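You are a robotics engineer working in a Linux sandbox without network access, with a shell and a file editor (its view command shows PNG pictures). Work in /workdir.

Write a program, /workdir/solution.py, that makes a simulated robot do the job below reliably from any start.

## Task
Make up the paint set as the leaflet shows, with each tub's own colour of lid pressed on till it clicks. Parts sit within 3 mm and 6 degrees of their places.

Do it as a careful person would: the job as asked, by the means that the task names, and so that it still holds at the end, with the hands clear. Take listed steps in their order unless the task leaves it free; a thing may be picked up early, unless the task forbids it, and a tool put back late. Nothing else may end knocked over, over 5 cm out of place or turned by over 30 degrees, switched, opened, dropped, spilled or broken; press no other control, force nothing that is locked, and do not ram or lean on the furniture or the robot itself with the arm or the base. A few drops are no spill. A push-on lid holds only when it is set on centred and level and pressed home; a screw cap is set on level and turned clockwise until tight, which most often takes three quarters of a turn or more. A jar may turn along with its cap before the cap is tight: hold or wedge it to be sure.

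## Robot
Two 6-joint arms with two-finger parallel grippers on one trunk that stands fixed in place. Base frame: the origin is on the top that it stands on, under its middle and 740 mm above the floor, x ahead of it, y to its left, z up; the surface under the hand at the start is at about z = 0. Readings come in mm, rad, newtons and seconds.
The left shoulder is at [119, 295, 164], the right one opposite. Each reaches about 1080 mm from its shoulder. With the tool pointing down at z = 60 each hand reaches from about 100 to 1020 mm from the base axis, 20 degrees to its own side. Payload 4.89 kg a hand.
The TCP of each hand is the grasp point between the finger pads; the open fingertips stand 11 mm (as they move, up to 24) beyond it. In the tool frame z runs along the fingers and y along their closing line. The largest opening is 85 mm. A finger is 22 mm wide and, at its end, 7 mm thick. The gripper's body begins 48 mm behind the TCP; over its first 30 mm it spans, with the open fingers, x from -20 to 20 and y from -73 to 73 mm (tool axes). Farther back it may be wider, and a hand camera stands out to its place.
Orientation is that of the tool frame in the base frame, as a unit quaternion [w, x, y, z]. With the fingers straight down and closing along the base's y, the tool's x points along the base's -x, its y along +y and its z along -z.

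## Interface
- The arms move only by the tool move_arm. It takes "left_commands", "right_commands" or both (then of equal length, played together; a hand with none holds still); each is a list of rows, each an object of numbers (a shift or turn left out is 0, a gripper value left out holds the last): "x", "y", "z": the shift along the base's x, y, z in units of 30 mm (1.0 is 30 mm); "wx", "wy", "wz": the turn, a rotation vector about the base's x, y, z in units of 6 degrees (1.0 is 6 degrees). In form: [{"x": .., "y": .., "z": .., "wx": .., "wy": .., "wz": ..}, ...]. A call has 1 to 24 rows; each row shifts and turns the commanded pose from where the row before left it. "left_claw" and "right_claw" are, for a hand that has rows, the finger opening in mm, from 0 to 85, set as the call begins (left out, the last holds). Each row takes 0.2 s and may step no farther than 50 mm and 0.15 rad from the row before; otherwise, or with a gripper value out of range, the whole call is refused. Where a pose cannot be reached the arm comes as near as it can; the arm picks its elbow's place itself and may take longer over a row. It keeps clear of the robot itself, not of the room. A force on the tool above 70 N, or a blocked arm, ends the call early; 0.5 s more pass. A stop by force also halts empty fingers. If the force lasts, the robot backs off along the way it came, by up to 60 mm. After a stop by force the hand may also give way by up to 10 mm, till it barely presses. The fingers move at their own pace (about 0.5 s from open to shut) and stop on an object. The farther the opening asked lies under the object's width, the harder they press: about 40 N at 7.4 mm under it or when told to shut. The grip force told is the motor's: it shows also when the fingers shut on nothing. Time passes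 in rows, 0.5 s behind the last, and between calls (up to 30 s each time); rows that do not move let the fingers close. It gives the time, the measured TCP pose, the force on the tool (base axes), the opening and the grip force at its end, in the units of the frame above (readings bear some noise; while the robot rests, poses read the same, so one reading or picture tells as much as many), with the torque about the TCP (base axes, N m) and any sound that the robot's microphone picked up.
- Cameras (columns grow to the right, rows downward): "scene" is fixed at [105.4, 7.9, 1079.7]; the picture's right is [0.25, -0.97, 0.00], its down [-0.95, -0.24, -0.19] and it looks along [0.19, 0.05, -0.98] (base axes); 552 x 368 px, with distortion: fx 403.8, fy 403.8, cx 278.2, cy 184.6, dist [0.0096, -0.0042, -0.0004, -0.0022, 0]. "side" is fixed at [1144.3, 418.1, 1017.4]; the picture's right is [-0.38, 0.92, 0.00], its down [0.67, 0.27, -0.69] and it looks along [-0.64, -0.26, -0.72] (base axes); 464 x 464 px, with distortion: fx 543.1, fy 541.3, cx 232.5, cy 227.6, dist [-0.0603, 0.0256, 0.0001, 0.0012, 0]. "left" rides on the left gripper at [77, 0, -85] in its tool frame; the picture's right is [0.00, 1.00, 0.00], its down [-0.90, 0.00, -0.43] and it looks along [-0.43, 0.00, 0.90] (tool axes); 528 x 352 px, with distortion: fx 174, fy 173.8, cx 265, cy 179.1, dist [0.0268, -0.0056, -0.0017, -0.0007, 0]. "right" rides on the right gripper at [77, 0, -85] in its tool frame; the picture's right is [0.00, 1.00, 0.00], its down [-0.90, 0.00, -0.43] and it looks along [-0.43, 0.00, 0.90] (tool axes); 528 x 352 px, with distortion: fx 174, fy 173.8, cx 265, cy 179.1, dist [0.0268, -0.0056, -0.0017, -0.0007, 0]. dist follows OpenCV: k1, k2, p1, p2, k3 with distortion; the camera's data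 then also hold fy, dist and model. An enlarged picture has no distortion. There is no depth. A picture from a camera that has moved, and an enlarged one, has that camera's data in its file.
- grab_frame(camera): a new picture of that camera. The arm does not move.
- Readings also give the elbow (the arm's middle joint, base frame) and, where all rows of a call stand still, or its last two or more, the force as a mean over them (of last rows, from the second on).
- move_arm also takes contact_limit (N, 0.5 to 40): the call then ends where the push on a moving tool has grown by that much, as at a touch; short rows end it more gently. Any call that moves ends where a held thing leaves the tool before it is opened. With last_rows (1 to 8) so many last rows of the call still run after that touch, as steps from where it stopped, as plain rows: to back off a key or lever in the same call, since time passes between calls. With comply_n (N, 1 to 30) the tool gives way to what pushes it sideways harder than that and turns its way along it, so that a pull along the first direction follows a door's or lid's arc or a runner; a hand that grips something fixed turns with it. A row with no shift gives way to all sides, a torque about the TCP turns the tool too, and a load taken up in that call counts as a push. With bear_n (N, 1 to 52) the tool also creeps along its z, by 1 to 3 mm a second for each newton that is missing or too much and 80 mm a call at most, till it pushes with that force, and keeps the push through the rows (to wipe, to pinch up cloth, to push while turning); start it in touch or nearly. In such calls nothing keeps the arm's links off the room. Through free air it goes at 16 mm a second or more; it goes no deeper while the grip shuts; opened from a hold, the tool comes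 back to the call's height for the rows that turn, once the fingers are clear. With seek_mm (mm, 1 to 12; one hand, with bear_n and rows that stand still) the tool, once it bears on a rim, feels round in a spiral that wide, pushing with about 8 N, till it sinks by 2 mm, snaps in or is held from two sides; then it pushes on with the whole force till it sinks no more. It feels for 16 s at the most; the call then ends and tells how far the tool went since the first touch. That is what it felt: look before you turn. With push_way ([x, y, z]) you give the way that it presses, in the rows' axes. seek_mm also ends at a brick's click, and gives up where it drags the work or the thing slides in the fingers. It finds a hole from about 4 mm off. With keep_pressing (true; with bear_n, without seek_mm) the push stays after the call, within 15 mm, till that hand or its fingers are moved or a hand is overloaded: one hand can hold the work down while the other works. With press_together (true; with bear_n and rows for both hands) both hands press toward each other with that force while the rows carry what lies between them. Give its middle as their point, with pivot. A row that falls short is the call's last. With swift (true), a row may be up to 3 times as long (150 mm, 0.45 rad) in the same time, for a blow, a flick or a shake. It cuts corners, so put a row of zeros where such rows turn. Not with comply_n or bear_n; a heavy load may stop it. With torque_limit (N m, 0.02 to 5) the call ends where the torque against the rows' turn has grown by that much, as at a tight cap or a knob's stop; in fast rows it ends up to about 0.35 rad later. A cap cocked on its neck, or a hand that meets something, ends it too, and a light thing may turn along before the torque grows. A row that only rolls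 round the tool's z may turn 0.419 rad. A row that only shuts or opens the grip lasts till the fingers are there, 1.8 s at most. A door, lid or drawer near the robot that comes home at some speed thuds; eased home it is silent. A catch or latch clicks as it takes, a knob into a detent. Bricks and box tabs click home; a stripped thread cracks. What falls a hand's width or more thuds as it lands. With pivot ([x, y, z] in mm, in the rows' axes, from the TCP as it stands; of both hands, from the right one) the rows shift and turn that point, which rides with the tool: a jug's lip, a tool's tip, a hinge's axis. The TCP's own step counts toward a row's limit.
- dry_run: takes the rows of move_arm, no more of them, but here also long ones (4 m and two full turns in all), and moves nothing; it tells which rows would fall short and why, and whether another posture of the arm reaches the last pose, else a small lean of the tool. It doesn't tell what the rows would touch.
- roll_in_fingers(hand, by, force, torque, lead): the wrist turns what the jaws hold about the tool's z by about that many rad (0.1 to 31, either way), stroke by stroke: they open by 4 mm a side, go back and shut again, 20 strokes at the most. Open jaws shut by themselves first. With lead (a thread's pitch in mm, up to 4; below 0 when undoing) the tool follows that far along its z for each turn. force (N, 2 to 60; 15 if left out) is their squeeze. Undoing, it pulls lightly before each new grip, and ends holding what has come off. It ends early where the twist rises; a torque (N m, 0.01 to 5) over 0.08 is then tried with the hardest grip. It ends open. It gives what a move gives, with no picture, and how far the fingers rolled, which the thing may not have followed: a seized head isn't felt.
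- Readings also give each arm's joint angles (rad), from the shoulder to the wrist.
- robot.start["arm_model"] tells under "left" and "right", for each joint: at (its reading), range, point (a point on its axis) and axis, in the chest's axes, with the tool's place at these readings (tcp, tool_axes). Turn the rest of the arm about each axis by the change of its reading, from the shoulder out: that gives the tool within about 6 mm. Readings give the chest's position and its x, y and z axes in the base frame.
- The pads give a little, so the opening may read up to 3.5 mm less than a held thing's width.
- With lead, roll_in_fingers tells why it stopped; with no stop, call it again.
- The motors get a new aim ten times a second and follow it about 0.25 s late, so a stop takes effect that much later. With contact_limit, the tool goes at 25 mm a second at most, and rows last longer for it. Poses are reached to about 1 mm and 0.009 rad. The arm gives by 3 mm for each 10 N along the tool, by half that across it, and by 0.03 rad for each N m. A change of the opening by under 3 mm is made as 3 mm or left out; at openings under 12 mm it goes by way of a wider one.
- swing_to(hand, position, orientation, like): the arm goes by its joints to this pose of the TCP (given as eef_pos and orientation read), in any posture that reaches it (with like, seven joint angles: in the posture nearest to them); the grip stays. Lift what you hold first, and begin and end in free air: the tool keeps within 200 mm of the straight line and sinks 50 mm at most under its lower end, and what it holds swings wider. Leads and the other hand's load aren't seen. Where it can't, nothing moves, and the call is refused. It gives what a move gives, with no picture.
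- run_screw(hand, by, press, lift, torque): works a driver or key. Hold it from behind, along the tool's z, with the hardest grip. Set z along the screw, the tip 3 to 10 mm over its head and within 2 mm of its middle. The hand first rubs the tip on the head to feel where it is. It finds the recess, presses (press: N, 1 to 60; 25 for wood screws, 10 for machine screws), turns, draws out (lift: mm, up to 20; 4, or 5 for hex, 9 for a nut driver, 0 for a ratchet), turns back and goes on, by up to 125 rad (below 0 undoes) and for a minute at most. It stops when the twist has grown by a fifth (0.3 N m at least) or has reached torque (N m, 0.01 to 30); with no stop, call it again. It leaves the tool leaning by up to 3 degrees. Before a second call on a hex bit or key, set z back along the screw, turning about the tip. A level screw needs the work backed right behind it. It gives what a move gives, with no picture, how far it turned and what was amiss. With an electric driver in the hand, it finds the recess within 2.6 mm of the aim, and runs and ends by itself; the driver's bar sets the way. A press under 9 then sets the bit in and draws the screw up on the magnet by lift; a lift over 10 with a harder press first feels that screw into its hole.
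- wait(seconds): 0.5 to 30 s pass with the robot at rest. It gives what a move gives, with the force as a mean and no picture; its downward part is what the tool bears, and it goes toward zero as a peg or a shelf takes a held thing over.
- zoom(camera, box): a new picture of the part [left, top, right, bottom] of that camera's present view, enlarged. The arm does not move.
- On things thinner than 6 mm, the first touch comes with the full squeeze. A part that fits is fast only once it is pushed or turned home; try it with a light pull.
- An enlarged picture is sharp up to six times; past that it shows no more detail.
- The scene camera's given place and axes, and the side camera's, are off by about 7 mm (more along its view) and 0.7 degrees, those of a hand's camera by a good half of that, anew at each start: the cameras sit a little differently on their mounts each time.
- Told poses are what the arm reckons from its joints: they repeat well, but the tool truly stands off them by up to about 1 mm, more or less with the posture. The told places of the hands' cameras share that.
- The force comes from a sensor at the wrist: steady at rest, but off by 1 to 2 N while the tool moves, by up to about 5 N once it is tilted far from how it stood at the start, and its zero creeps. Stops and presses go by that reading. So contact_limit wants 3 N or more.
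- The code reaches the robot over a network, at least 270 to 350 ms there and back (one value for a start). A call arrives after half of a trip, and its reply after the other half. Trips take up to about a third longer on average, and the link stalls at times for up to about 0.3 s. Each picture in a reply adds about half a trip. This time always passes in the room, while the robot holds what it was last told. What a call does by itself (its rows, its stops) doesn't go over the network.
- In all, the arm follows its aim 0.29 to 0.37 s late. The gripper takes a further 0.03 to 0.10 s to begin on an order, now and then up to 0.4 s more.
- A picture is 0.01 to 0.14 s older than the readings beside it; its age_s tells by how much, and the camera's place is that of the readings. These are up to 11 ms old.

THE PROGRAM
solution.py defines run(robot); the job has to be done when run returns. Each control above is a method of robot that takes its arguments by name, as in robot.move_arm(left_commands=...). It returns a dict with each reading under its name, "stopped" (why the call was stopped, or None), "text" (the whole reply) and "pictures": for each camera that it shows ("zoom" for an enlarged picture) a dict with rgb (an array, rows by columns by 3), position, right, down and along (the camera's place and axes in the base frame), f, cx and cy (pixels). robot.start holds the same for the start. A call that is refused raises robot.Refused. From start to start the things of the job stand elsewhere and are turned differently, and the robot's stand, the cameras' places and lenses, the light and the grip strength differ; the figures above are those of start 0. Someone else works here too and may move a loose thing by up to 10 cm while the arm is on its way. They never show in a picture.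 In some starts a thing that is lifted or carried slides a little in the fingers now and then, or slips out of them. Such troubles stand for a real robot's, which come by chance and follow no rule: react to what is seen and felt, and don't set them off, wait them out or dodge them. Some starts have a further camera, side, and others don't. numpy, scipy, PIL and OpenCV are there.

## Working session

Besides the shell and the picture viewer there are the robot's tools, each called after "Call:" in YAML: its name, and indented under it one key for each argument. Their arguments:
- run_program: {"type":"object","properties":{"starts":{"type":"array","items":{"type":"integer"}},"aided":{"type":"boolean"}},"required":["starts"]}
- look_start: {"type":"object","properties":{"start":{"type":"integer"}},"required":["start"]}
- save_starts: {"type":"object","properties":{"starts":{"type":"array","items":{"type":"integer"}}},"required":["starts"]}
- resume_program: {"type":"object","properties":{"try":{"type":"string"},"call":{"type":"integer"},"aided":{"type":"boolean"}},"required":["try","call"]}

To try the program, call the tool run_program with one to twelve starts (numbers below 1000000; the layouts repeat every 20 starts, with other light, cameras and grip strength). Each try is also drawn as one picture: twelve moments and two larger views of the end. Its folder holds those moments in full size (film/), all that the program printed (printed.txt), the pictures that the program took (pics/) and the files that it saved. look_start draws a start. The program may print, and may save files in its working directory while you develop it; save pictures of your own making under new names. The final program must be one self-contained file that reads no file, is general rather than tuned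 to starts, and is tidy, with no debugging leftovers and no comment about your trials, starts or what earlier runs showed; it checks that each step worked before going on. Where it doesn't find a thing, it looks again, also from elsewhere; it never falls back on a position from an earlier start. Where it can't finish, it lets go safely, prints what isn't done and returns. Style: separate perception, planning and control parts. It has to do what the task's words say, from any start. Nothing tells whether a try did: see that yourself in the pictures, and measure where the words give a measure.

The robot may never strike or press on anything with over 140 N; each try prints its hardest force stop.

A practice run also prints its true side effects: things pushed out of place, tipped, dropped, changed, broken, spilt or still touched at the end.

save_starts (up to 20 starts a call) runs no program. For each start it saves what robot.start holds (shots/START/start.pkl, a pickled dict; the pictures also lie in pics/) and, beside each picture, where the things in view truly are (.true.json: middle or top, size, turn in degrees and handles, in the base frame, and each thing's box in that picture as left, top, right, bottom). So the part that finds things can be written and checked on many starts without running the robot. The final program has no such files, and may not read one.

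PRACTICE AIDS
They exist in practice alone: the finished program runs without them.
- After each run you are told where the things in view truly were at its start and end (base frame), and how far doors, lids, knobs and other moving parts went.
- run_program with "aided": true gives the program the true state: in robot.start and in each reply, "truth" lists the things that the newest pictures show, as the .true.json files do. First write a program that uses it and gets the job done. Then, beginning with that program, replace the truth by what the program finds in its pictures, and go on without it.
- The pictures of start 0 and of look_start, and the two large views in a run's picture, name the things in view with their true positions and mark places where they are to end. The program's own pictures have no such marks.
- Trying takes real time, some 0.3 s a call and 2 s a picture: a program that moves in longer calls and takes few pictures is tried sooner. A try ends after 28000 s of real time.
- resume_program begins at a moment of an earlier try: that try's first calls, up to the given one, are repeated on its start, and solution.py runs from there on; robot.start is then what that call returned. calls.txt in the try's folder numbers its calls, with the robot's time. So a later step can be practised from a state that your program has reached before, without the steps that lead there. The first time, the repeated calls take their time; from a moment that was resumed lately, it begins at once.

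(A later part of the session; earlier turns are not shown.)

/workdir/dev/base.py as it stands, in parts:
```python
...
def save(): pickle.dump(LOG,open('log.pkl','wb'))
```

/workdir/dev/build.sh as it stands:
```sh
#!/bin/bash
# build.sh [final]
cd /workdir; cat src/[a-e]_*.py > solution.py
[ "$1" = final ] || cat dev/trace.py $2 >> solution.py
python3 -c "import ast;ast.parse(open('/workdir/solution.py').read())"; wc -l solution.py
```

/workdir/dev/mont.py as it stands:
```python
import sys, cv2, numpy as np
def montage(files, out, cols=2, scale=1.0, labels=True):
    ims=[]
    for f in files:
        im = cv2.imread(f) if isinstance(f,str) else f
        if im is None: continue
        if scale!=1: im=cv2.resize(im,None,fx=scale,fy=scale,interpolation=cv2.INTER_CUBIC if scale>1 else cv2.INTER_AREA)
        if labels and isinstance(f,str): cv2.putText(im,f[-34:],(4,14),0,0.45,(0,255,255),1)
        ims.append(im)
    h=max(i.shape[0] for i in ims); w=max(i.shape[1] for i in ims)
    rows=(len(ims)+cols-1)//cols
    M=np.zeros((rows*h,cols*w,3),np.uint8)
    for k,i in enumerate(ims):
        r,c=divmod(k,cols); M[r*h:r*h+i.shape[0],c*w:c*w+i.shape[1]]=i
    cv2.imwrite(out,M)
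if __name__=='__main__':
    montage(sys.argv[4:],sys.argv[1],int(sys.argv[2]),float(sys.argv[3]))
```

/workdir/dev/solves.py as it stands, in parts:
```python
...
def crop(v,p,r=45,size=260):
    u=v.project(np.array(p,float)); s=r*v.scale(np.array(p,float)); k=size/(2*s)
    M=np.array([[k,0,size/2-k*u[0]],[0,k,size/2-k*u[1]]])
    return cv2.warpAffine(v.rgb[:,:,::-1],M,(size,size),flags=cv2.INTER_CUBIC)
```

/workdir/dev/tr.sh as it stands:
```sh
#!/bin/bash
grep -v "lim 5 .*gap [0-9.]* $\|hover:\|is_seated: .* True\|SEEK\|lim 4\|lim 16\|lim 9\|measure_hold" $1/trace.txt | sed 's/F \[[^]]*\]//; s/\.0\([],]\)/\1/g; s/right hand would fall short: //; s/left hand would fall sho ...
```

Call:
run_program:
  starts: [142,143,144,145,146,147,148,149,150,151,152,153]

```text
start 142: the program ran to its end; ended at 602 s after 345 calls; force stops 0; side effects: none; picture: runs/030_start142/film.png
truly, at the start (base frame, mm): paint holder middle [360.0, 0.0, 19.0], turned -90.0 degrees; red paint tub middle [382.0, 240.0, 15.0], turned 35.0 degrees; orange paint tub middle [499.0, 40.0, 15.0], turned 41.0 degrees; yellow paint tub middle [498.0, 175.0, 15.0], turned -100.0 degrees; green paint tub middle [443.0, 345.0, 15.0], turned -140.0 degrees; blue paint tub middle [146.0, 17.0, 15.0], turned 146.0 degrees; purple paint tub middle [312.0, 273.0, 15.0], turned -97.0 degrees; chubby brush middle [486.0, -79.0, 83.0], turned -87.0 degrees; red tub lid middle [490.0, 114.0, 6.0], turned -67.0 degrees; orange tub lid middle [213.0, -185.0, 6.0], turned 104.0 degrees; yellow tub lid middle [225.0, 33.0, 6.0], turned 1.0 degrees; green tub lid middle [289.0, -210.0, 6.0], turned -118.0 degrees; blue tub lid middle [286.0, -276.0, 6.0], turned -159.0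 degrees; purple tub lid middle [219.0, -57.0, 6.0], turned 156.0 degrees; leaflet middle [674.0, 92.0, 133.0], turned -87.0 degrees; brush block middle [486.0, -79.0, 18.0], turned -87.0 degrees
truly, at the end (base frame, mm): paint holder middle [360.0, 0.0, 19.0], turned -90.0 degrees; red paint tub middle [390.0, 82.0, 23.0], turned 20.0 degrees; orange paint tub middle [391.0, 24.0, 23.0], turned 40.0 degrees; yellow paint tub middle [390.0, -35.0, 23.0], turned -151.0 degrees; green paint tub middle [331.0, 82.0, 23.0], turned 175.0 degrees; blue paint tub middle [330.0, 23.0, 23.0], turned 116.0 degrees; purple paint tub middle [331.0, -34.0, 23.0], turned -127.0 degrees; chubby brush middle [390.0, -90.0, 83.0], turned -87.0 degrees; red tub lid middle [390.0, 82.0, 37.0], turned -82.0 degrees; orange tub lid middle [391.0, 24.0, 37.0], turned 118.0 degrees; yellow tub lid middle [390.0, -35.0, 37.0], turned 16.0 degrees; green tub lid middle [331.0, 82.0, 37.0], turned -88.0 degrees; blue tub lid middle [330.0, 23.0, 37.0], turned -143.0 degrees; purple tub lid middle [331.0, -34.0, 37.0], turned 171.0 degrees
Trouble: the fingers did not close on the yellow tub.
The paint set is made up.

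start 143: the program ran to its end; ended at 550 s after 308 calls; force stops 0; side effects: none; picture: runs/030_start143/film.png
truly, at the start (base frame, mm): paint holder middle [235.0, 129.0, 19.0], turned -57.0 degrees; red paint tub middle [423.0, 220.0, 15.0], turned 121.0 degrees; orange paint tub middle [504.0, 229.0, 15.0], turned -41.0 degrees; yellow paint tub middle [257.0, 322.0, 15.0], turned -47.0 degrees; green paint tub middle [401.0, 275.0, 15.0], turned 165.0 degrees; blue paint tub middle [487.0, 105.0, 15.0], turned 11.0 degrees; purple paint tub middle [418.0, 49.0, 15.0], turned -11.0 degrees; chubby brush middle [515.0, -67.0, 83.0], turned -95.0 degrees; red tub lid middle [361.0, -196.0, 6.0], turned 178.0 degrees; orange tub lid middle [287.0, -77.0, 6.0], turned -154.0 degrees; yellow tub lid middle [207.0, -154.0, 6.0], turned -94.0 degrees; green tub lid middle [220.0, -239.0, 6.0], turned 125.0 degrees; blue tub lid middle [407.0, -69.0, 6.0], turned 4.0 degrees; purple tub lid middle [437.0, -210.0, 6.0], turned -70.0 degrees; brush block middle [515.0, -67.0, 18.0], turned -95.0 degrees; leaflet middle [672.0, 98.0, 133.0], turned -91.0 degrees
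truly, at the end (base frame, mm): paint holder middle [235.0, 129.0, 19.0], turned -57.0 degrees; red paint tub middle [215.0, 215.0, 23.0], turned 136.0 degrees; orange paint tub middle [247.0, 165.0, 23.0], turned -27.0 degrees; yellow paint tub middle [279.0, 117.0, 23.0], turned -62.0 degrees; green paint tub middle [165.0, 180.0, 23.0], turned 180.0 degrees; blue paint tub middle [197.0, 133.0, 23.0], turned 42.0 degrees; purple paint tub middle [229.0, 84.0, 23.0], turned 3.0 degrees; chubby brush middle [309.0, 71.0, 83.0], turned -95.0 degrees; red tub lid middle [215.0, 215.0, 37.0], turned -137.0 degrees; orange tub lid middle [247.0, 165.0, 37.0], turned -139.0 degrees; yellow tub lid middle [279.0, 117.0, 37.0], turned -80.0 degrees; green tub lid middle [165.0, 180.0, 37.0], turned -160.0 degrees; blue tub lid middle [197.0, 133.0, 37.0], turned 34.0 degrees; purple tub lid middle [229.0, 84.0, 37.0], turned 5.0 degrees
The paint set is made up.

start 144: the program ran to its end; ended at 700 s after 380 calls; force stops 0; side effects: none; picture: runs/030_start144/film.png
truly, at the start (base frame, mm): paint holder middle [233.0, 69.0, 19.0], turned -96.0 degrees; red paint tub middle [228.0, -115.0, 15.0], turned 172.0 degrees; orange paint tub middle [289.0, 296.0, 15.0], turned 128.0 degrees; yellow paint tub middle [80.0, 220.0, 15.0], turned 79.0 degrees; green paint tub middle [347.0, 179.0, 15.0], turned 71.0 degrees; blue paint tub middle [422.0, 201.0, 15.0], turned 108.0 degrees; purple paint tub middle [207.0, 362.0, 15.0], turned 44.0 degrees; chubby brush middle [399.0, 14.0, 83.0], turned -88.0 degrees; red tub lid middle [165.0, 264.0, 6.0], turned 4.0 degrees; orange tub lid middle [92.0, -85.0, 6.0], turned 69.0 degrees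; yellow tub lid middle [346.0, -158.0, 6.0], turned 150.0 degrees; green tub lid middle [105.0, 130.0, 6.0], turned -126.0 degrees; blue tub lid middle [380.0, -261.0, 6.0], turned 59.0 degrees; purple tub lid middle [169.0, -144.0, 6.0], turned -127.0 degrees; leaflet middle [571.0, 146.0, 133.0], turned -92.0 degrees; brush block middle [399.0, 14.0, 18.0], turned -88.0 degrees
truly, at the end (base frame, mm): paint holder middle [233.0, 69.0, 19.0], turned -96.0 degrees; red paint tub middle [272.0, 147.0, 23.0], turned -173.0 degrees; orange paint tub middle [266.0, 90.0, 23.0], turned 114.0 degrees; yellow paint tub middle [260.0, 32.0, 23.0], turned 64.0 degrees; green paint tub middle [212.0, 153.0, 23.0], turned 71.0 degrees; blue paint tub middle [206.0, 96.0, 23.0], turned 126.0 degrees; purple paint tub middle [200.0, 38.0, 23.0], turned 173.0 degrees; chubby brush middle [254.0, -24.0, 83.0], turned -73.0 degrees; red tub lid middle [272.0, 147.0, 37.0], turned -10.0 degrees; orange tub lid middle [266.0, 90.0, 37.0], turned 69.0 degrees; yellow tub lid middle [260.0, 32.0, 37.0], turned -179.0 degrees; green tub lid middle [212.0, 153.0, 37.0], turned -141.0 degrees; blue tub lid middle [206.0, 96.0, 37.0], turned 105.0 degrees; purple tub lid middle [200.0, 38.0, 37.0], turned -112.0 degrees
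Trouble: the purple tub slipped out of the fingers.
The paint set is made up.

start 145: the program ran to its end; ended at 709 s after 358 calls; force stops 0; side effects: none; picture: runs/030_start145/film.png
truly, at the start (base frame, mm): paint holder middle [199.0, 65.0, 19.0], turned 21.0 degrees; red paint tub middle [422.0, 65.0, 15.0], turned 145.0 degrees; orange paint tub middle [251.0, 339.0, 15.0], turned -40.0 degrees; yellow paint tub middle [503.0, 137.0, 15.0], turned -2.0 degrees; green paint tub middle [416.0, -74.0, 15.0], turned 114.0 degrees; blue paint tub middle [442.0, 233.0, 15.0], turned 82.0 degrees; purple paint tub middle [498.0, 63.0, 15.0], turned -98.0 degrees; chubby brush middle [499.0, -79.0, 83.0], turned -84.0 degrees; red tub lid middle [546.0, -250.0, 6.0], turned 163.0 degrees; orange tub lid middle [459.0, -209.0, 6.0], turned 132.0 degrees; yellow tub lid middle [142.0, -96.0, 6.0], turned -114.0 degrees; green tub lid middle [406.0, -313.0, 6.0], turned -18.0 degrees; blue tub lid middle [218.0, -144.0, 6.0], turned 71.0 degrees; purple tub lid middle [316.0, -242.0, 6.0], turned 17.0 degrees; leaflet middle [672.0, 169.0, 133.0], turned -89.0 degrees; brush block middle [499.0, -79.0, 18.0], turned -84.0 degrees
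truly, at the end (base frame, mm): paint holder middle [199.0, 65.0, 19.0], turned 21.0 degrees; red paint tub middle [112.0, 64.0, 23.0], turned 172.0 degrees; orange paint tub middle [166.0, 85.0, 23.0], turned -40.0 degrees; yellow paint tub middle [221.0, 105.0, 23.0], turned -33.0 degrees; green paint tub middle [133.0, 9.0, 23.0], turned 9.0 degrees; blue paint tub middle [187.0, 29.0, 23.0], turned 82.0 degrees; purple paint tub middle [241.0, 49.0, 23.0], turned -83.0 degrees; chubby brush middle [273.0, 125.0, 83.0], turned -50.0 degrees; red tub lid middle [112.0, 64.0, 37.0], turned -124.0 degrees; orange tub lid middle [166.0, 85.0, 37.0], turned -155.0 degrees; yellow tub lid middle [221.0, 105.0, 37.0], turned -114.0 degrees; green tub lid middle [133.0, 9.0, 37.0], turned -34.0 degrees; blue tub lid middle [187.0, 29.0, 37.0], turned 86.0 degrees; purple tub lid middle [241.0, 49.0, 37.0], turned 76.0 degrees
Trouble: the brush does not show as expected in the fingers.
The paint set is made up.

start 146: the program ran to its end; ended at 918 s after 486 calls; force stops 0; side effects: none; picture: runs/030_start146/film.png
truly, at the start (base frame, mm): paint holder middle [276.0, -107.0, 19.0], turned -177.0 degrees; red paint tub middle [132.0, 186.0, 15.0], turned -178.0 degrees; orange paint tub middle [304.0, -3.0, 15.0], turned -94.0 degrees; yellow paint tub middle [454.0, 103.0, 15.0], turned 62.0 degrees; green paint tub middle [232.0, 292.0, 15.0], turned 37.0 degrees; blue paint tub middle [331.0, 288.0, 15.0], turned -25.0 degrees; purple paint tub middle [492.0, 203.0, 15.0], turned -107.0 degrees; chubby brush middle [526.0, -124.0, 83.0], turned -99.0 degrees; red tub lid middle [247.0, 6.0, 6.0], turned -117.0 degrees; orange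 tub lid middle [560.0, -219.0, 6.0], turned -86.0 degrees; yellow tub lid middle [447.0, -159.0, 6.0], turned -21.0 degrees; green tub lid middle [522.0, 23.0, 6.0], turned -93.0 degrees; blue tub lid middle [292.0, -252.0, 6.0], turned 131.0 degrees; purple tub lid middle [352.0, -359.0, 6.0], turned -131.0 degrees; leaflet middle [683.0, 106.0, 133.0], turned -89.0 degrees; brush block middle [526.0, -124.0, 18.0], turned -99.0 degrees
truly, at the end (base frame, mm): paint holder middle [276.0, -107.0, 19.0], turned -177.0 degrees; red paint tub middle [360.0, -133.0, 23.0], turned 139.0 degrees; orange paint tub middle [301.0, -136.0, 23.0], turned -109.0 degrees; yellow paint tub middle [243.0, -138.0, 23.0], turned -126.0 degrees; green paint tub middle [357.0, -74.0, 23.0], turned 5.0 degrees; blue paint tub middle [298.0, -76.0, 23.0], turned -85.0 degrees; purple paint tub middle [241.0, -78.0, 23.0], turned -152.0 degrees; chubby brush middle [187.0, -140.0, 83.0], turned -129.0 degrees; red tub lid middle [360.0, -133.0, 37.0], turned -139.0 degrees; orange tub lid middle [301.0, -136.0, 37.0], turned -70.0 degrees; yellow tub lid middle [243.0, -138.0, 37.0], turned -6.0 degrees; green tub lid middle [357.0, -74.0, 37.0], turned -108.0 degrees; blue tub lid middle [298.0, -76.0, 37.0], turned 146.0 degrees; purple tub lid middle [241.0, -78.0, 37.0], turned -55.0 degrees
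Trouble: the yellow tub slipped out of the fingers.
Trouble: the yellow tub slipped out of the fingers.
Trouble: the red tub slipped out of the fingers.
The paint set is made up.

start 147: the program ran to its end; ended at 593 s after 322 calls; force stops 0; side effects: none; picture: runs/030_start147/film.png
truly, at the start (base frame, mm): paint holder middle [322.0, 60.0, 19.0], turned -88.0 degrees; red paint tub middle [316.0, 257.0, 15.0], turned -65.0 degrees; orange paint tub middle [203.0, 128.0, 15.0], turned 151.0 degrees; yellow paint tub middle [138.0, 173.0, 15.0], turned 154.0 degrees; green paint tub middle [92.0, 231.0, 15.0], turned -82.0 degrees; blue paint tub middle [380.0, 289.0, 15.0], turned -128.0 degrees; purple paint tub middle [355.0, 368.0, 15.0], turned -158.0 degrees; chubby brush middle [446.0, -7.0, 83.0], turned -85.0 degrees; red tub lid middle [440.0, 106.0, 6.0], turned 59.0 degrees; orange tub lid middle [372.0, -119.0, 6.0], turned -127.0 degrees; yellow tub lid middle [341.0, -259.0, 6.0], turned 1.0 degrees; green tub lid middle [249.0, -277.0, 6.0], turned -70.0 degrees; blue tub lid middle [196.0, -91.0, 6.0], turned -87.0 degrees; purple tub lid middle [342.0, -192.0, 6.0], turned 87.0 degrees; sealed thickener tub middle [670.0, 590.0, 40.0], turned -78.0 degrees; leaflet middle [601.0, 128.0, 133.0], turned -93.0 degrees
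truly, at the end (base frame, mm): paint holder middle [322.0, 60.0, 19.0], turned -88.0 degrees; red paint tub middle [349.0, 144.0, 23.0], turned -80.0 degrees; orange paint tub middle [352.0, 86.0, 23.0], turned 135.0 degrees; yellow paint tub middle [354.0, 28.0, 23.0], turned 123.0 degrees; green paint tub middle [289.0, 141.0, 23.0], turned -97.0 degrees; blue paint tub middle [292.0, 83.0, 23.0], turned -128.0 degrees; purple paint tub middle [294.0, 25.0, 23.0], turned -173.0 degrees; chubby brush middle [356.0, -28.0, 83.0], turned -100.0 degrees; red tub lid middle [349.0, 144.0, 37.0], turned 74.0 degrees; orange tub lid middle [352.0, 86.0, 37.0], turned -112.0 degrees; yellow tub lid middle [354.0, 28.0, 37.0], turned 31.0 degrees; green tub lid middle [289.0, 141.0, 37.0], turned -24.0 degrees; blue tub lid middle [292.0, 83.0, 37.0], turned -87.0 degrees; purple tub lid middle [294.0, 25.0, 37.0], turned 117.0 degrees
The paint set is made up.

start 148: the program ran to its end; ended at 622 s after 346 calls; force stops 0; side effects: none; picture: runs/030_start148/film.png
truly, at the start (base frame, mm): paint holder middle [259.0, 94.0, 19.0], turned -94.0 degrees; red paint tub middle [144.0, 81.0, 15.0], turned -70.0 degrees; orange paint tub middle [394.0, 205.0, 15.0], turned 120.0 degrees; yellow paint tub middle [185.0, 270.0, 15.0], turned -20.0 degrees; green paint tub middle [370.0, 32.0, 15.0], turned -117.0 degrees; blue paint tub middle [353.0, 283.0, 15.0], turned 152.0 degrees; purple paint tub middle [129.0, 299.0, 15.0], turned 27.0 degrees; chubby brush middle [327.0, -144.0, 83.0], turned -114.0 degrees; red tub lid middle [228.0, -127.0, 6.0], turned -28.0 degrees; orange tub lid middle [56.0, 92.0, 6.0], turned 25.0 degrees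; yellow tub lid middle [110.0, -65.0, 6.0], turned -6.0 degrees; green tub lid middle [342.0, -227.0, 6.0], turned 161.0 degrees; blue tub lid middle [172.0, -205.0, 6.0], turned -153.0 degrees; purple tub lid middle [272.0, -269.0, 6.0], turned -96.0 degrees; sealed thickener tub middle [620.0, 590.0, 40.0], turned -78.0 degrees; leaflet middle [576.0, 168.0, 133.0], turned -90.0 degrees
truly, at the end (base frame, mm): paint holder middle [260.0, 94.0, 19.0], turned -94.0 degrees; red paint tub middle [296.0, 173.0, 23.0], turned -85.0 degrees; orange paint tub middle [291.0, 115.0, 23.0], turned 89.0 degrees; yellow paint tub middle [287.0, 59.0, 23.0], turned -34.0 degrees; green paint tub middle [236.0, 178.0, 23.0], turned -102.0 degrees; blue paint tub middle [232.0, 120.0, 23.0], turned 151.0 degrees; purple paint tub middle [227.0, 62.0, 23.0], turned 12.0 degrees; chubby brush middle [283.0, 2.0, 83.0], turned -114.0 degrees; red tub lid middle [296.0, 173.0, 37.0], turned 2.0 degrees; orange tub lid middle [291.0, 115.0, 37.0], turned 55.0 degrees; yellow tub lid middle [287.0, 59.0, 37.0], turned -7.0 degrees; green tub lid middle [236.0, 178.0, 37.0], turned 160.0 degrees; blue tub lid middle [232.0, 120.0, 37.0], turned -124.0 degrees; purple tub lid middle [227.0, 62.0, 37.0], turned -52.0 degrees
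Trouble: the fingers did not close on the orange tub.
The paint set is made up.

start 149: the program ran to its end; ended at 638 s after 324 calls; force stops 0; side effects: none; picture: runs/030_start149/film.png
truly, at the start (base frame, mm): paint holder middle [222.0, 45.0, 19.0], turned -92.0 degrees; red paint tub middle [215.0, 348.0, 15.0], turned 4.0 degrees; orange paint tub middle [32.0, 151.0, 15.0], turned 110.0 degrees; yellow paint tub middle [101.0, 14.0, 15.0], turned -167.0 degrees; green paint tub middle [380.0, 105.0, 15.0], turned -113.0 degrees; blue paint tub middle [367.0, 314.0, 15.0], turned 73.0 degrees; purple paint tub middle [171.0, 258.0, 15.0], turned -91.0 degrees; chubby brush middle [348.0, 31.0, 83.0], turned -99.0 degrees; red tub lid middle [361.0, -131.0, 6.0], turned 15.0 degrees; orange tub lid middle [220.0, -214.0, 6.0], turned -106.0 degrees; yellow tub lid middle [380.0, -195.0, 6.0], turned -112.0 degrees; green tub lid middle [271.0, 244.0, 6.0], turned -130.0 degrees; blue tub lid middle [72.0, -81.0, 6.0], turned -85.0 degrees; purple tub lid middle [96.0, -143.0, 6.0], turned -137.0 degrees; leaflet middle [517.0, 178.0, 133.0], turned -88.0 degrees; brush block middle [348.0, 31.0, 18.0], turned -99.0 degrees
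truly, at the end (base frame, mm): paint holder middle [222.0, 44.0, 19.0], turned -92.0 degrees; red paint tub middle [255.0, 125.0, 23.0], turned 19.0 degrees; orange paint tub middle [253.0, 66.0, 23.0], turned 141.0 degrees; yellow paint tub middle [250.0, 9.0, 23.0], turned 117.0 degrees; green paint tub middle [196.0, 128.0, 23.0], turned -97.0 degrees; blue paint tub middle [193.0, 69.0, 23.0], turned 73.0 degrees; purple paint tub middle [191.0, 11.0, 23.0], turned -106.0 degrees; chubby brush middle [248.0, -47.0, 83.0], turned -100.0 degrees; red tub lid middle [255.0, 125.0, 37.0], turned 15.0 degrees; orange tub lid middle [253.0, 66.0, 37.0], turned -91.0 degrees; yellow tub lid middle [250.0, 9.0, 37.0], turned -67.0 degrees; green tub lid middle [196.0, 128.0, 37.0], turned -130.0 degrees; blue tub lid middle [193.0, 69.0, 37.0], turned -53.0 degrees; purple tub lid middle [191.0, 11.0, 37.0], turned -92.0 degrees
The paint set is made up.

start 150: the program ran to its end; ended at 725 s after 389 calls; force stops 0; side effects: none; picture: runs/030_start150/film.png
truly, at the start (base frame, mm): paint holder middle [219.0, -95.0, 19.0], turned 178.0 degrees; red paint tub middle [297.0, 175.0, 15.0], turned 175.0 degrees; orange paint tub middle [487.0, 248.0, 15.0], turned 111.0 degrees; yellow paint tub middle [375.0, 286.0, 15.0], turned -63.0 degrees; green paint tub middle [334.0, 36.0, 15.0], turned -97.0 degrees; blue paint tub middle [395.0, 61.0, 15.0], turned -61.0 degrees; purple paint tub middle [201.0, 198.0, 15.0], turned -35.0 degrees; chubby brush middle [427.0, -128.0, 83.0], turned -82.0 degrees; red tub lid middle [260.0, -361.0, 6.0], turned -70.0 degrees; orange tub lid middle [453.0, -215.0, 6.0], turned -124.0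 degrees; yellow tub lid middle [304.0, -273.0, 6.0], turned 119.0 degrees; green tub lid middle [368.0, -366.0, 6.0], turned 42.0 degrees; blue tub lid middle [496.0, -329.0, 6.0], turned -43.0 degrees; purple tub lid middle [555.0, -203.0, 6.0], turned -106.0 degrees; leaflet middle [622.0, 81.0, 133.0], turned -91.0 degrees; brush block middle [427.0, -128.0, 18.0], turned -82.0 degrees
truly, at the end (base frame, mm): paint holder middle [219.0, -95.0, 19.0], turned 178.0 degrees; red paint tub middle [300.0, -128.0, 23.0], turned 122.0 degrees; orange paint tub middle [242.0, -126.0, 23.0], turned 65.0 degrees; yellow paint tub middle [184.0, -123.0, 23.0], turned -126.0 degrees; green paint tub middle [303.0, -68.0, 23.0], turned -97.0 degrees; blue paint tub middle [245.0, -66.0, 23.0], turned -61.0 degrees; purple paint tub middle [187.0, -64.0, 23.0], turned -65.0 degrees; chubby brush middle [128.0, -122.0, 83.0], turned -53.0 degrees; red tub lid middle [300.0, -128.0, 37.0], turned -55.0 degrees; orange tub lid middle [242.0, -126.0, 37.0], turned -139.0 degrees; yellow tub lid middle [184.0, -123.0, 37.0], turned 119.0 degrees; green tub lid middle [303.0, -68.0, 37.0], turned 87.0 degrees; blue tub lid middle [245.0, -66.0, 37.0], turned 3.0 degrees; purple tub lid middle [187.0, -64.0, 37.0], turned -151.0 degrees
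Trouble: the yellow tub slipped out of the fingers.
Trouble: the orange tub is not as it was seen.
Trouble: the red tub slipped out of the fingers.
The paint set is made up.

start 151: the program ran to its end; ended at 615 s after 336 calls; force stops 0; side effects: none; picture: runs/030_start151/film.png
truly, at the start (base frame, mm): paint holder middle [272.0, 61.0, 19.0], turned -85.0 degrees; red paint tub middle [261.0, 281.0, 15.0], turned 132.0 degrees; orange paint tub middle [411.0, 148.0, 15.0], turned 172.0 degrees; yellow paint tub middle [161.0, 195.0, 15.0], turned 124.0 degrees; green paint tub middle [383.0, 231.0, 15.0], turned -29.0 degrees; blue paint tub middle [218.0, -132.0, 15.0], turned -133.0 degrees; purple paint tub middle [100.0, 89.0, 15.0], turned 73.0 degrees; chubby brush middle [401.0, -50.0, 83.0], turned -88.0 degrees; red tub lid middle [296.0, -307.0, 6.0], turned -39.0 degrees; orange tub lid middle [442.0, -128.0, 6.0], turned -8.0 degrees; yellow tub lid middle [397.0, 38.0, 6.0], turned 81.0 degrees; green tub lid middle [341.0, -155.0, 6.0], turned 19.0 degrees; blue tub lid middle [57.0, -76.0, 6.0], turned 167.0 degrees; purple tub lid middle [64.0, -196.0, 6.0], turned -148.0 degrees; leaflet middle [563.0, 143.0, 133.0], turned -87.0 degrees; sealed thickener tub middle [620.0, 590.0, 40.0], turned -78.0 degrees
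truly, at the end (base frame, mm): paint holder middle [272.0, 61.0, 19.0], turned -85.0 degrees; red paint tub middle [296.0, 145.0, 23.0], turned 117.0 degrees; orange paint tub middle [300.0, 87.0, 23.0], turned 172.0 degrees; yellow paint tub middle [305.0, 29.0, 23.0], turned 110.0 degrees; green paint tub middle [235.0, 139.0, 23.0], turned -28.0 degrees; blue paint tub middle [240.0, 82.0, 23.0], turned -87.0 degrees; purple paint tub middle [244.0, 24.0, 23.0], turned 58.0 degrees; chubby brush middle [309.0, -26.0, 83.0], turned -88.0 degrees; red tub lid middle [296.0, 145.0, 37.0], turned 6.0 degrees; orange tub lid middle [300.0, 87.0, 37.0], turned 22.0 degrees; yellow tub lid middle [305.0, 29.0, 37.0], turned 50.0 degrees; green tub lid middle [235.0, 139.0, 37.0], turned 35.0 degrees; blue tub lid middle [240.0, 82.0, 37.0], turned -148.0 degrees; purple tub lid middle [244.0, 24.0, 37.0], turned -118.0 degrees
Trouble: the fingers did not close on the yellow lid.
The paint set is made up.

start 152: the program ran to its end; ended at 560 s after 310 calls; force stops 0; side effects: none; picture: runs/030_start152/film.png
truly, at the start (base frame, mm): paint holder middle [263.0, 174.0, 19.0], turned 166.0 degrees; red paint tub middle [504.0, 242.0, 15.0], turned 96.0 degrees; orange paint tub middle [303.0, -83.0, 15.0], turned 21.0 degrees; yellow paint tub middle [454.0, 78.0, 15.0], turned -105.0 degrees; green paint tub middle [535.0, 31.0, 15.0], turned 62.0 degrees; blue paint tub middle [469.0, 150.0, 15.0], turned 101.0 degrees; purple paint tub middle [234.0, 389.0, 15.0], turned 161.0 degrees; chubby brush middle [448.0, -106.0, 83.0], turned -60.0 degrees; red tub lid middle [162.0, -116.0, 6.0], turned -180.0 degrees; orange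 tub lid middle [372.0, -215.0, 6.0], turned 37.0 degrees; yellow tub lid middle [470.0, 21.0, 6.0], turned 160.0 degrees; green tub lid middle [380.0, 14.0, 6.0], turned 93.0 degrees; blue tub lid middle [549.0, -258.0, 6.0], turned -102.0 degrees; purple tub lid middle [293.0, -170.0, 6.0], turned -62.0 degrees; leaflet middle [683.0, 170.0, 133.0], turned -91.0 degrees; brush block middle [448.0, -106.0, 18.0], turned -60.0 degrees
truly, at the end (base frame, mm): paint holder middle [263.0, 174.0, 19.0], turned 166.0 degrees; red paint tub middle [336.0, 125.0, 23.0], turned 67.0 degrees; orange paint tub middle [279.0, 138.0, 23.0], turned 36.0 degrees; yellow paint tub middle [224.0, 153.0, 23.0], turned -151.0 degrees; green paint tub middle [350.0, 183.0, 23.0], turned 76.0 degrees; blue paint tub middle [294.0, 197.0, 23.0], turned 116.0 degrees; purple paint tub middle [238.0, 211.0, 23.0], turned 162.0 degrees; chubby brush middle [169.0, 166.0, 83.0], turned -15.0 degrees; red tub lid middle [336.0, 125.0, 37.0], turned 180.0 degrees; orange tub lid middle [279.0, 138.0, 37.0], turned 82.0 degrees; yellow tub lid middle [224.0, 153.0, 37.0], turned -171.0 degrees; green tub lid middle [350.0, 183.0, 37.0], turned 109.0 degrees; blue tub lid middle [294.0, 197.0, 37.0], turned -37.0 degrees; purple tub lid middle [238.0, 211.0, 37.0], turned -17.0 degrees
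The paint set is made up.

start 153: the program ran to its end; ended at 693 s after 336 calls; force stops 0; side effects: none; picture: runs/030_start153/film.png
truly, at the start (base frame, mm): paint holder middle [209.0, -5.0, 19.0], turned -82.0 degrees; red paint tub middle [361.0, 10.0, 15.0], turned 1.0 degrees; orange paint tub middle [68.0, 293.0, 15.0], turned 68.0 degrees; yellow paint tub middle [42.0, 194.0, 15.0], turned 15.0 degrees; green paint tub middle [269.0, 176.0, 15.0], turned -25.0 degrees; blue paint tub middle [40.0, 94.0, 15.0], turned 33.0 degrees; purple paint tub middle [201.0, 166.0, 15.0], turned -15.0 degrees; chubby brush middle [339.0, -64.0, 83.0], turned -93.0 degrees; red tub lid middle [51.0, -76.0, 6.0], turned 103.0 degrees; orange tub lid middle [262.0, -195.0, 6.0], turned 149.0 degrees; yellow tub lid middle [187.0, -223.0, 6.0], turned 159.0 degrees; green tub lid middle [325.0, -197.0, 6.0], turned 25.0 degrees; blue tub lid middle [196.0, -352.0, 6.0], turned -87.0 degrees; purple tub lid middle [436.0, -156.0, 6.0], turned -123.0 degrees; leaflet middle [510.0, 116.0, 133.0], turned -88.0 degrees; brush block middle [339.0, -64.0, 18.0], turned -93.0 degrees
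truly, at the end (base frame, mm): paint holder middle [209.0, -5.0, 19.0], turned -82.0 degrees; red paint tub middle [228.0, 80.0, 23.0], turned 15.0 degrees; orange paint tub middle [236.0, 22.0, 23.0], turned 37.0 degrees; yellow paint tub middle [243.0, -35.0, 23.0], turned -14.0 degrees; green paint tub middle [169.0, 72.0, 23.0], turned -25.0 degrees; blue paint tub middle [176.0, 14.0, 23.0], turned 19.0 degrees; purple paint tub middle [184.0, -43.0, 23.0], turned -32.0 degrees; chubby brush middle [250.0, -90.0, 83.0], turned -109.0 degrees; red tub lid middle [228.0, 80.0, 37.0], turned 85.0 degrees; orange tub lid middle [236.0, 22.0, 37.0], turned 164.0 degrees; yellow tub lid middle [243.0, -35.0, 37.0], turned 174.0 degrees; green tub lid middle [169.0, 72.0, 37.0], turned 25.0 degrees; blue tub lid middle [176.0, 14.0, 37.0], turned -101.0 degrees; purple tub lid middle [184.0, -43.0, 37.0], turned -95.0 degrees
The paint set is made up.
```

```bash
cd /workdir && ls runs/030_start145/pics | grep png | sort -n | tail -24 | tr '\n' ' '; python3 dev/mont.py tmp/m.png 4 0.75 $(ls runs/030_start145/pics/*.png | sort -t/ -k4 -n | tail -20 | head -16)
```

```text
285_right.png 288_zoom.png 297_zoom.png 302_zoom.png 306_right.png 309_zoom.png 317_zoom.png 324_zoom.png 327_right.png 330_zoom.png 338_zoom.png 347_zoom.png 356_zoom.png 363_right.png 366_zoom.png 369_zoom.png 372_zoom.png 375_right.png 379_zoom.png 385_zoom.png 388_zoom.png 393_zoom.png 396_zoom.png 401_zoom.png 
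```

View /workdir/tmp/m.png

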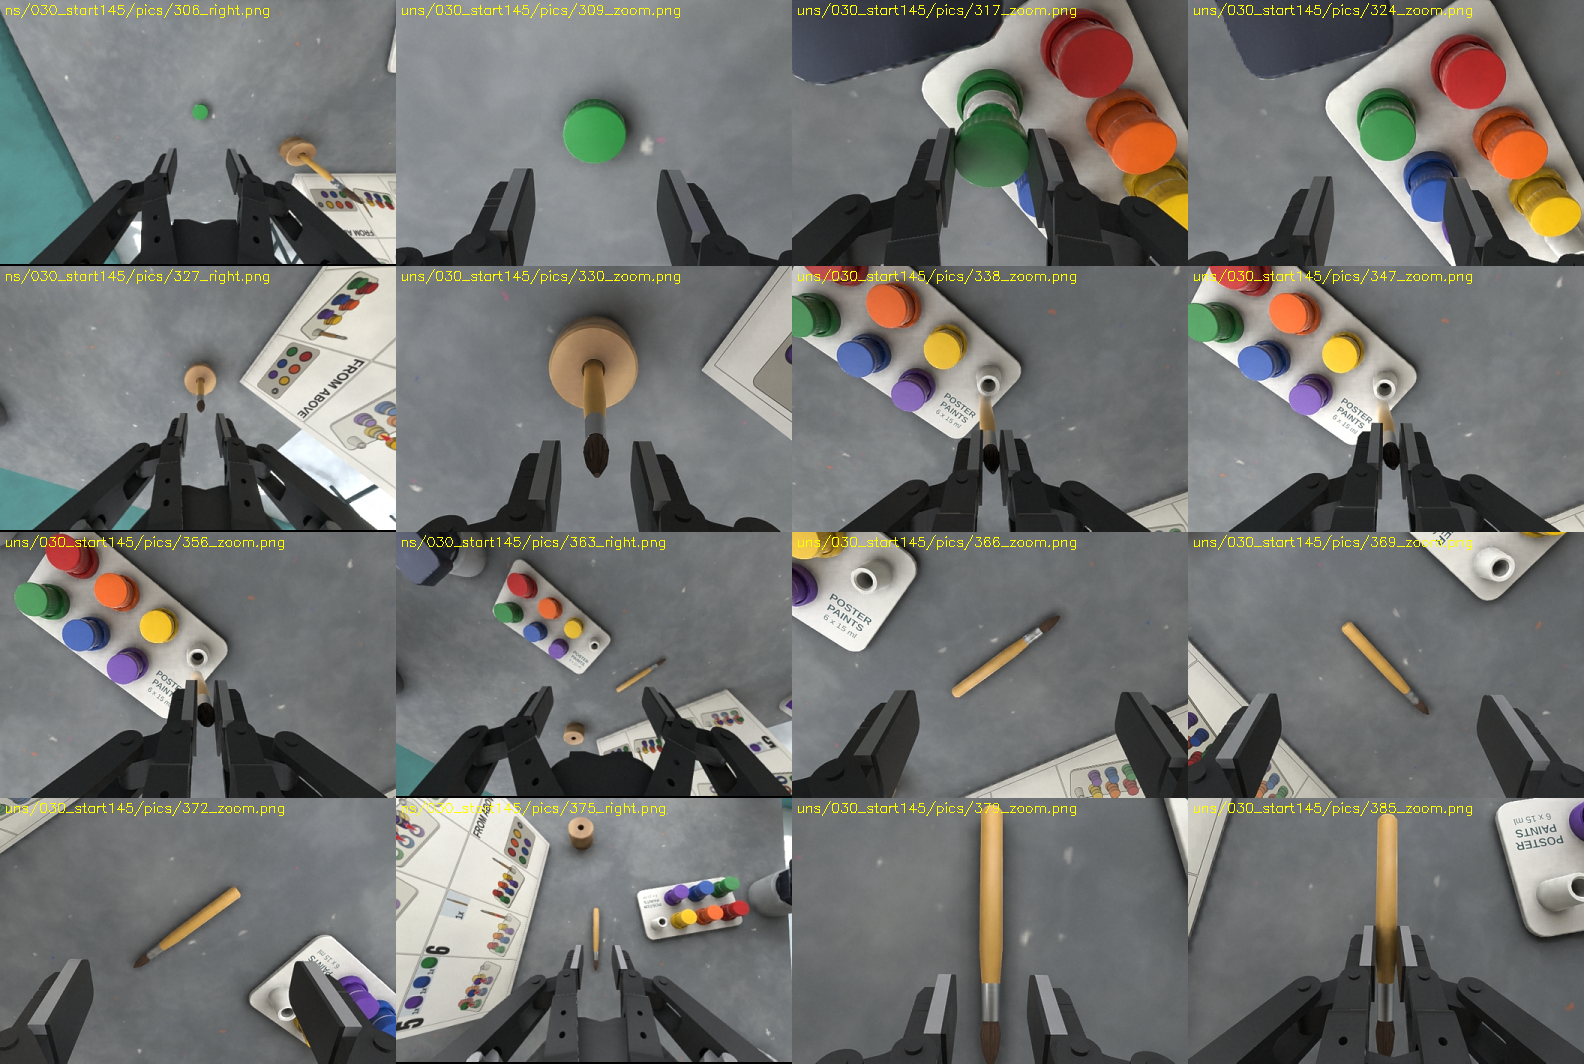

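```bash
cd /workdir && python3 - <<'E'
from PIL import Image
import glob
ims=[Image.open(f'runs/030_start145/pics/{n}_zoom.png').convert('RGB') for n in (338,347,356)]
o=Image.new('RGB',(1500,640))
for i,im in enumerate(ims): o.paste(im.crop((205,120,330,280)).resize((500,640),Image.LANCZOS),(500*i,0))
o.save('tmp/m.png')
E
sed -n '284,330p' runs/030_start145/calls.txt | tr '\n' ';'; echo; for f in runs/*/trace.txt; do grep -A7 "take: brush.* seat .*pitch -\?[0-9]\." $f | grep -q DROP || grep -A6 "take: brush.* seat .*pitch -\?[0-9]\." $f | grep "measure_hold\|lim \|SEEK" | sed 's/TRUE.*//; s/t[0-9.]* //; s/^ *\[[0-9]*\] //; s/F \[[^]]*\]//; s/lim \([0-9None]*\) \[[^,]*,[^,]*, \([0-9.]*\)\]/L\1 z\2/' | cut -c1-70 | tr '\n' '|' | sed 's/$/\n/'; done | sort | uniq | tail -70
```

```text
284 535.0 s move_arm;285 535.4 s grab_frame;286 536.5 s dry_run;287 538.2 s move_arm;288 538.7 s zoom;289 539.7 s dry_run;290 541.1 s move_arm;291 545.0 s move_arm;292 547.0 s move_arm;293 549.0 s move_arm;294 549.4 s dry_run;295 553.1 s move_arm;296 553.5 s zoom;297 556.5 s move_arm;298 558.0 s move_arm;299 560.0 s move_arm;300 577.7 s move_arm;301 579.0 s move_arm;302 579.4 s dry_run;303 581.3 s move_arm;304 581.6 s zoom;305 584.9 s move_arm;306 587.1 s move_arm;307 589.1 s move_arm;308 606.8 s move_arm;309 608.2 s move_arm;310 608.6 s dry_run;311 610.5 s move_arm;312 610.9 s zoom;313 614.7 s move_arm;314 616.8 s move_arm;315 618.4 s move_arm;316 618.9 s dry_run;317 620.8 s move_arm;318 621.1 s grab_frame;319 622.2 s dry_run;320 624.5 s move_arm;321 624.9 s zoom;322 625.6 s dry_run;323 629.5 s move_arm;324 629.9 s zoom;325 630.5 s dry_run;326 634.1 s move_arm;327 634.5 s zoom;328 646.1 s dry_run;329 649.6 s move_arm;330 650.0 s grab_frame;
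measure_hold: [  0.2  -0.4 107.8] pitch 0.0 sup1.00/94 |L4 z115.6  gap 12.8 touch|
measure_hold: [  0.2  -0.7 108.1] pitch 0.2 sup0.99/98 |L4 z115.1  gap 12.8 touch|
measure_hold: [  0.2  -1.1 107.2] pitch -0.2 sup0.81/98 |L4 z115.5  gap 12.9 touch|
measure_hold: [  0.3   0.5 106.5] pitch -0.1 sup1.00/97 |L4 z114.5  gap 12.8 touch|
measure_hold: [  0.4  -0.9 107.6] pitch 0.1 sup1.00/97 |L4 z115.2  gap 12.8 touch|
measure_hold: [  0.4  -1.2 107.3] pitch -0.2 sup1.00/97 |measure_hold: [ 1.000e-01 -1.200e+00  1.073e+02] pitch 0.0 sup1.00/98 |L4 z116.2  gap 12.7 touch|
measure_hold: [  0.5  -0.  107.9] pitch -0.2 sup0.99/99 |L4 z115.4  gap 12.9 touch|
measure_hold: [  0.5  -1.6 105.8] pitch -0.4 sup0.99/96 |L4 z115.1  gap 12.7 touch|
measure_hold: [  0.6   0.2 107.4] pitch -0.3 sup0.99/98 |L4 z115.2  gap 12.9 touch|
measure_hold: [  0.6  -0.4 109.6] pitch -0.1 sup0.55/33 |L4 z117.3  gap 12.4 touch|
measure_hold: [  0.6  -0.7 107.7] pitch -0.4 sup0.42/33 |measure_hold: [  0.3  -0.8 107.6] pitch -0.2 sup1.00/100 |L4 z116.0  gap 12.8 touch|
measure_hold: [  1.    1.2 106.2] pitch -0.5 sup1.00/96 |L4 z114.7  gap 12.8 stopped in row 14 (right hand): touch; the command|
measure_hold: [  1.   -0.3 106.8] pitch -0.7 sup0.92/96 |L4 z115.0  gap 12.9 touch|
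measure_hold: [  1.1   0.5 104.7] pitch 0.5 sup0.00/7 |L4 z114.9  gap 12.8 stopped in row 14 (right hand): touch; the command|
measure_hold: [ -0.   -0.4 107.8] pitch 0.3 sup1.00/98 |L4 z115.3  gap 12.9 touch|
measure_hold: [ -0.   -0.9 107.7] pitch -0.0 sup0.89/98 |L4 z115.7  gap 12.9 touch|
measure_hold: [ -0.   1. 108.] pitch 0.5 sup0.89/99 |L4 z115.3  gap 12.9 touch|
measure_hold: [ -0.2  -0.2 107.3] pitch -0.1 sup1.00/98 |L4 z115.4  gap 12.8 touch|
measure_hold: [ -0.3  -0.7 107.1] pitch -0.2 sup0.84/96 |L4 z115.0  gap 12.7 touch|
measure_hold: [ -0.5  -0.6 106.8] pitch 0.1 sup0.99/97 |L4 z114.9  gap 12.9 touch|
measure_hold: [ -0.9   0.  107.5] pitch 0.4 sup1.00/99 |L4 z115.0  gap 13.0 touch|
measure_hold: [ -0.9  -0.6 107.9] pitch 0.2 sup0.96/98 |L4 z115.7  gap 12.9 touch|
measure_hold: [ 1.000e-01 -8.000e-01  1.085e+02] pitch -0.0 sup0.88/97|measure_hold: [-1.000e-01 -0.000e+00  1.082e+02] pitch 0.1 sup0.91/98 |L4 z116.1  gap 12.8 touch|
measure_hold: [ 5.000e-01 -1.000e-01  1.068e+02] pitch -0.1 sup1.00/98|L4 z114.6  gap 12.9 touch|
measure_hold: [ 6.000e-01 -1.000e-01  1.073e+02] pitch -0.3 sup0.98/97|L4 z115.6  gap 12.8 touch|
measure_hold: [-1.000e-01  3.000e-01  1.075e+02] pitch 0.1 sup1.00/98 |L4 z115.0  gap 12.7 touch|
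measure_hold: [-1.000e-01  6.000e-01  1.083e+02] pitch 0.2 sup0.97/101|L4 z114.9  gap 12.9 touch|
measure_hold: [-1.000e-01 -1.000e-01  1.077e+02] pitch 0.0 sup1.00/97 |L4 z115.4  gap 12.7 touch|
measure_hold: [-6.000e-01 -1.000e-01  1.075e+02] pitch -0.2 sup0.98/95|L4 z115.1  gap 12.7 stopped in row 14 (left hand): touch; the commande|
measure_hold: [0.000e+00 1.000e-01 1.058e+02] pitch 0.2 sup0.97/94 |L4 z113.8  gap 12.8 stopped in row 14 (left hand): touch; the commande|
measure_hold: [6.000e-01 1.000e-01 1.046e+02] pitch 0.7 sup1.00/97 |L4 z114.9  gap 12.7 stopped in row 14 (left hand): touch; the commande|
```

View /workdir/tmp/m.png

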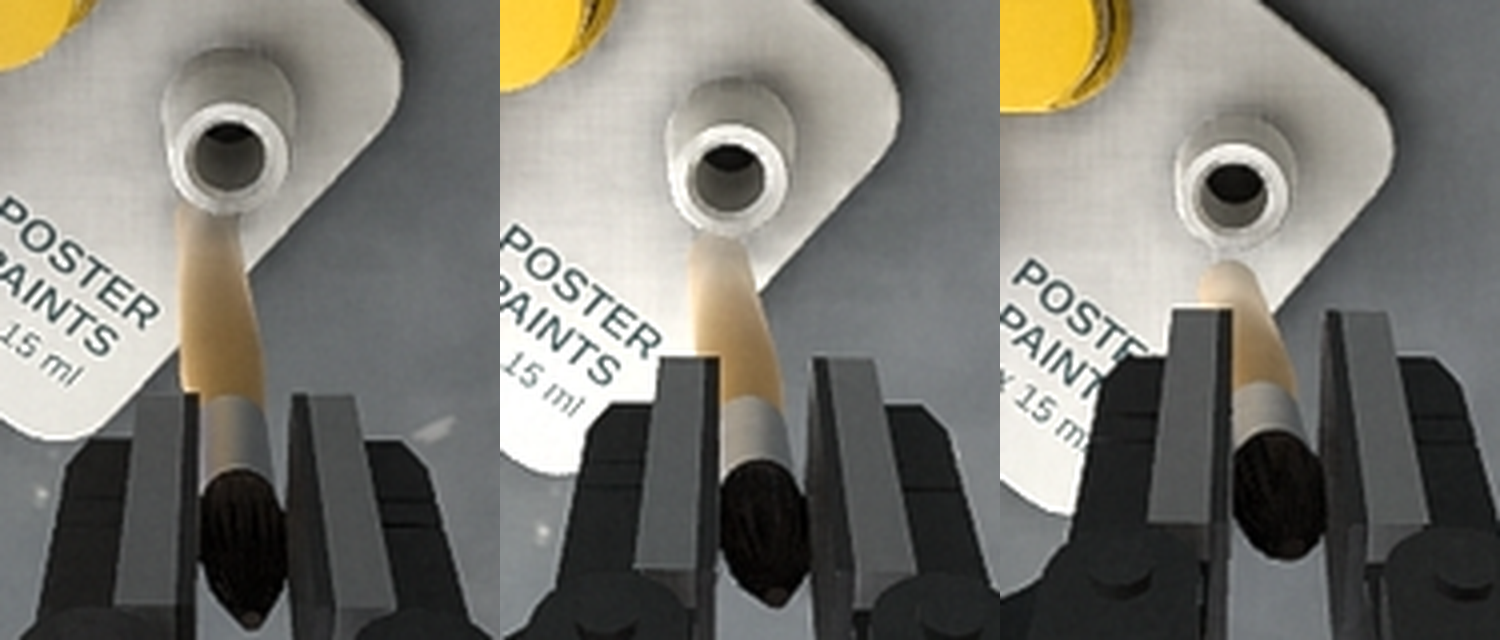

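```bash
cd /workdir && dev/build.sh dev
```

```text
2048 solution.py
```

Call:
run_program:
  starts: [145]
  aided: true

```text
start 145: the program ran to its end; ended at 699 s after 370 calls; force stops 0; side effects: none; picture: runs/031_start145/film.png
truly, at the start (base frame, mm): paint holder middle [199.0, 65.0, 19.0], turned 21.0 degrees; red paint tub middle [422.0, 65.0, 15.0], turned 145.0 degrees; orange paint tub middle [251.0, 339.0, 15.0], turned -40.0 degrees; yellow paint tub middle [503.0, 137.0, 15.0], turned -2.0 degrees; green paint tub middle [416.0, -74.0, 15.0], turned 114.0 degrees; blue paint tub middle [442.0, 233.0, 15.0], turned 82.0 degrees; purple paint tub middle [498.0, 63.0, 15.0], turned -98.0 degrees; chubby brush middle [499.0, -79.0, 83.0], turned -84.0 degrees; red tub lid middle [546.0, -250.0, 6.0], turned 163.0 degrees; orange tub lid middle [459.0, -209.0, 6.0], turned 132.0 degrees; yellow tub lid middle [142.0, -96.0, 6.0], turned -114.0 degrees; green tub lid middle [406.0, -313.0, 6.0], turned -18.0 degrees; blue tub lid middle [218.0, -144.0, 6.0], turned 71.0 degrees; purple tub lid middle [316.0, -242.0, 6.0], turned 17.0 degrees; leaflet middle [672.0, 169.0, 133.0], turned -89.0 degrees; brush block middle [499.0, -79.0, 18.0], turned -84.0 degrees
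truly, at the end (base frame, mm): paint holder middle [200.0, 65.0, 19.0], turned 21.0 degrees; red paint tub middle [112.0, 64.0, 23.0], turned 175.0 degrees; orange paint tub middle [167.0, 85.0, 23.0], turned -41.0 degrees; yellow paint tub middle [221.0, 106.0, 23.0], turned -32.0 degrees; green paint tub middle [133.0, 9.0, 23.0], turned 9.0 degrees; blue paint tub middle [188.0, 29.0, 23.0], turned 81.0 degrees; purple paint tub middle [242.0, 49.0, 23.0], turned -99.0 degrees; chubby brush middle [273.0, 125.0, 83.0], turned -55.0 degrees; red tub lid middle [112.0, 64.0, 37.0], turned -152.0 degrees; orange tub lid middle [167.0, 85.0, 37.0], turned 177.0 degrees; yellow tub lid middle [221.0, 106.0, 37.0], turned -114.0 degrees; green tub lid middle [133.0, 9.0, 37.0], turned 41.0 degrees; blue tub lid middle [188.0, 29.0, 37.0], turned 85.0 degrees; purple tub lid middle [242.0, 49.0, 37.0], turned 62.0 degrees
The paint set is made up.
```

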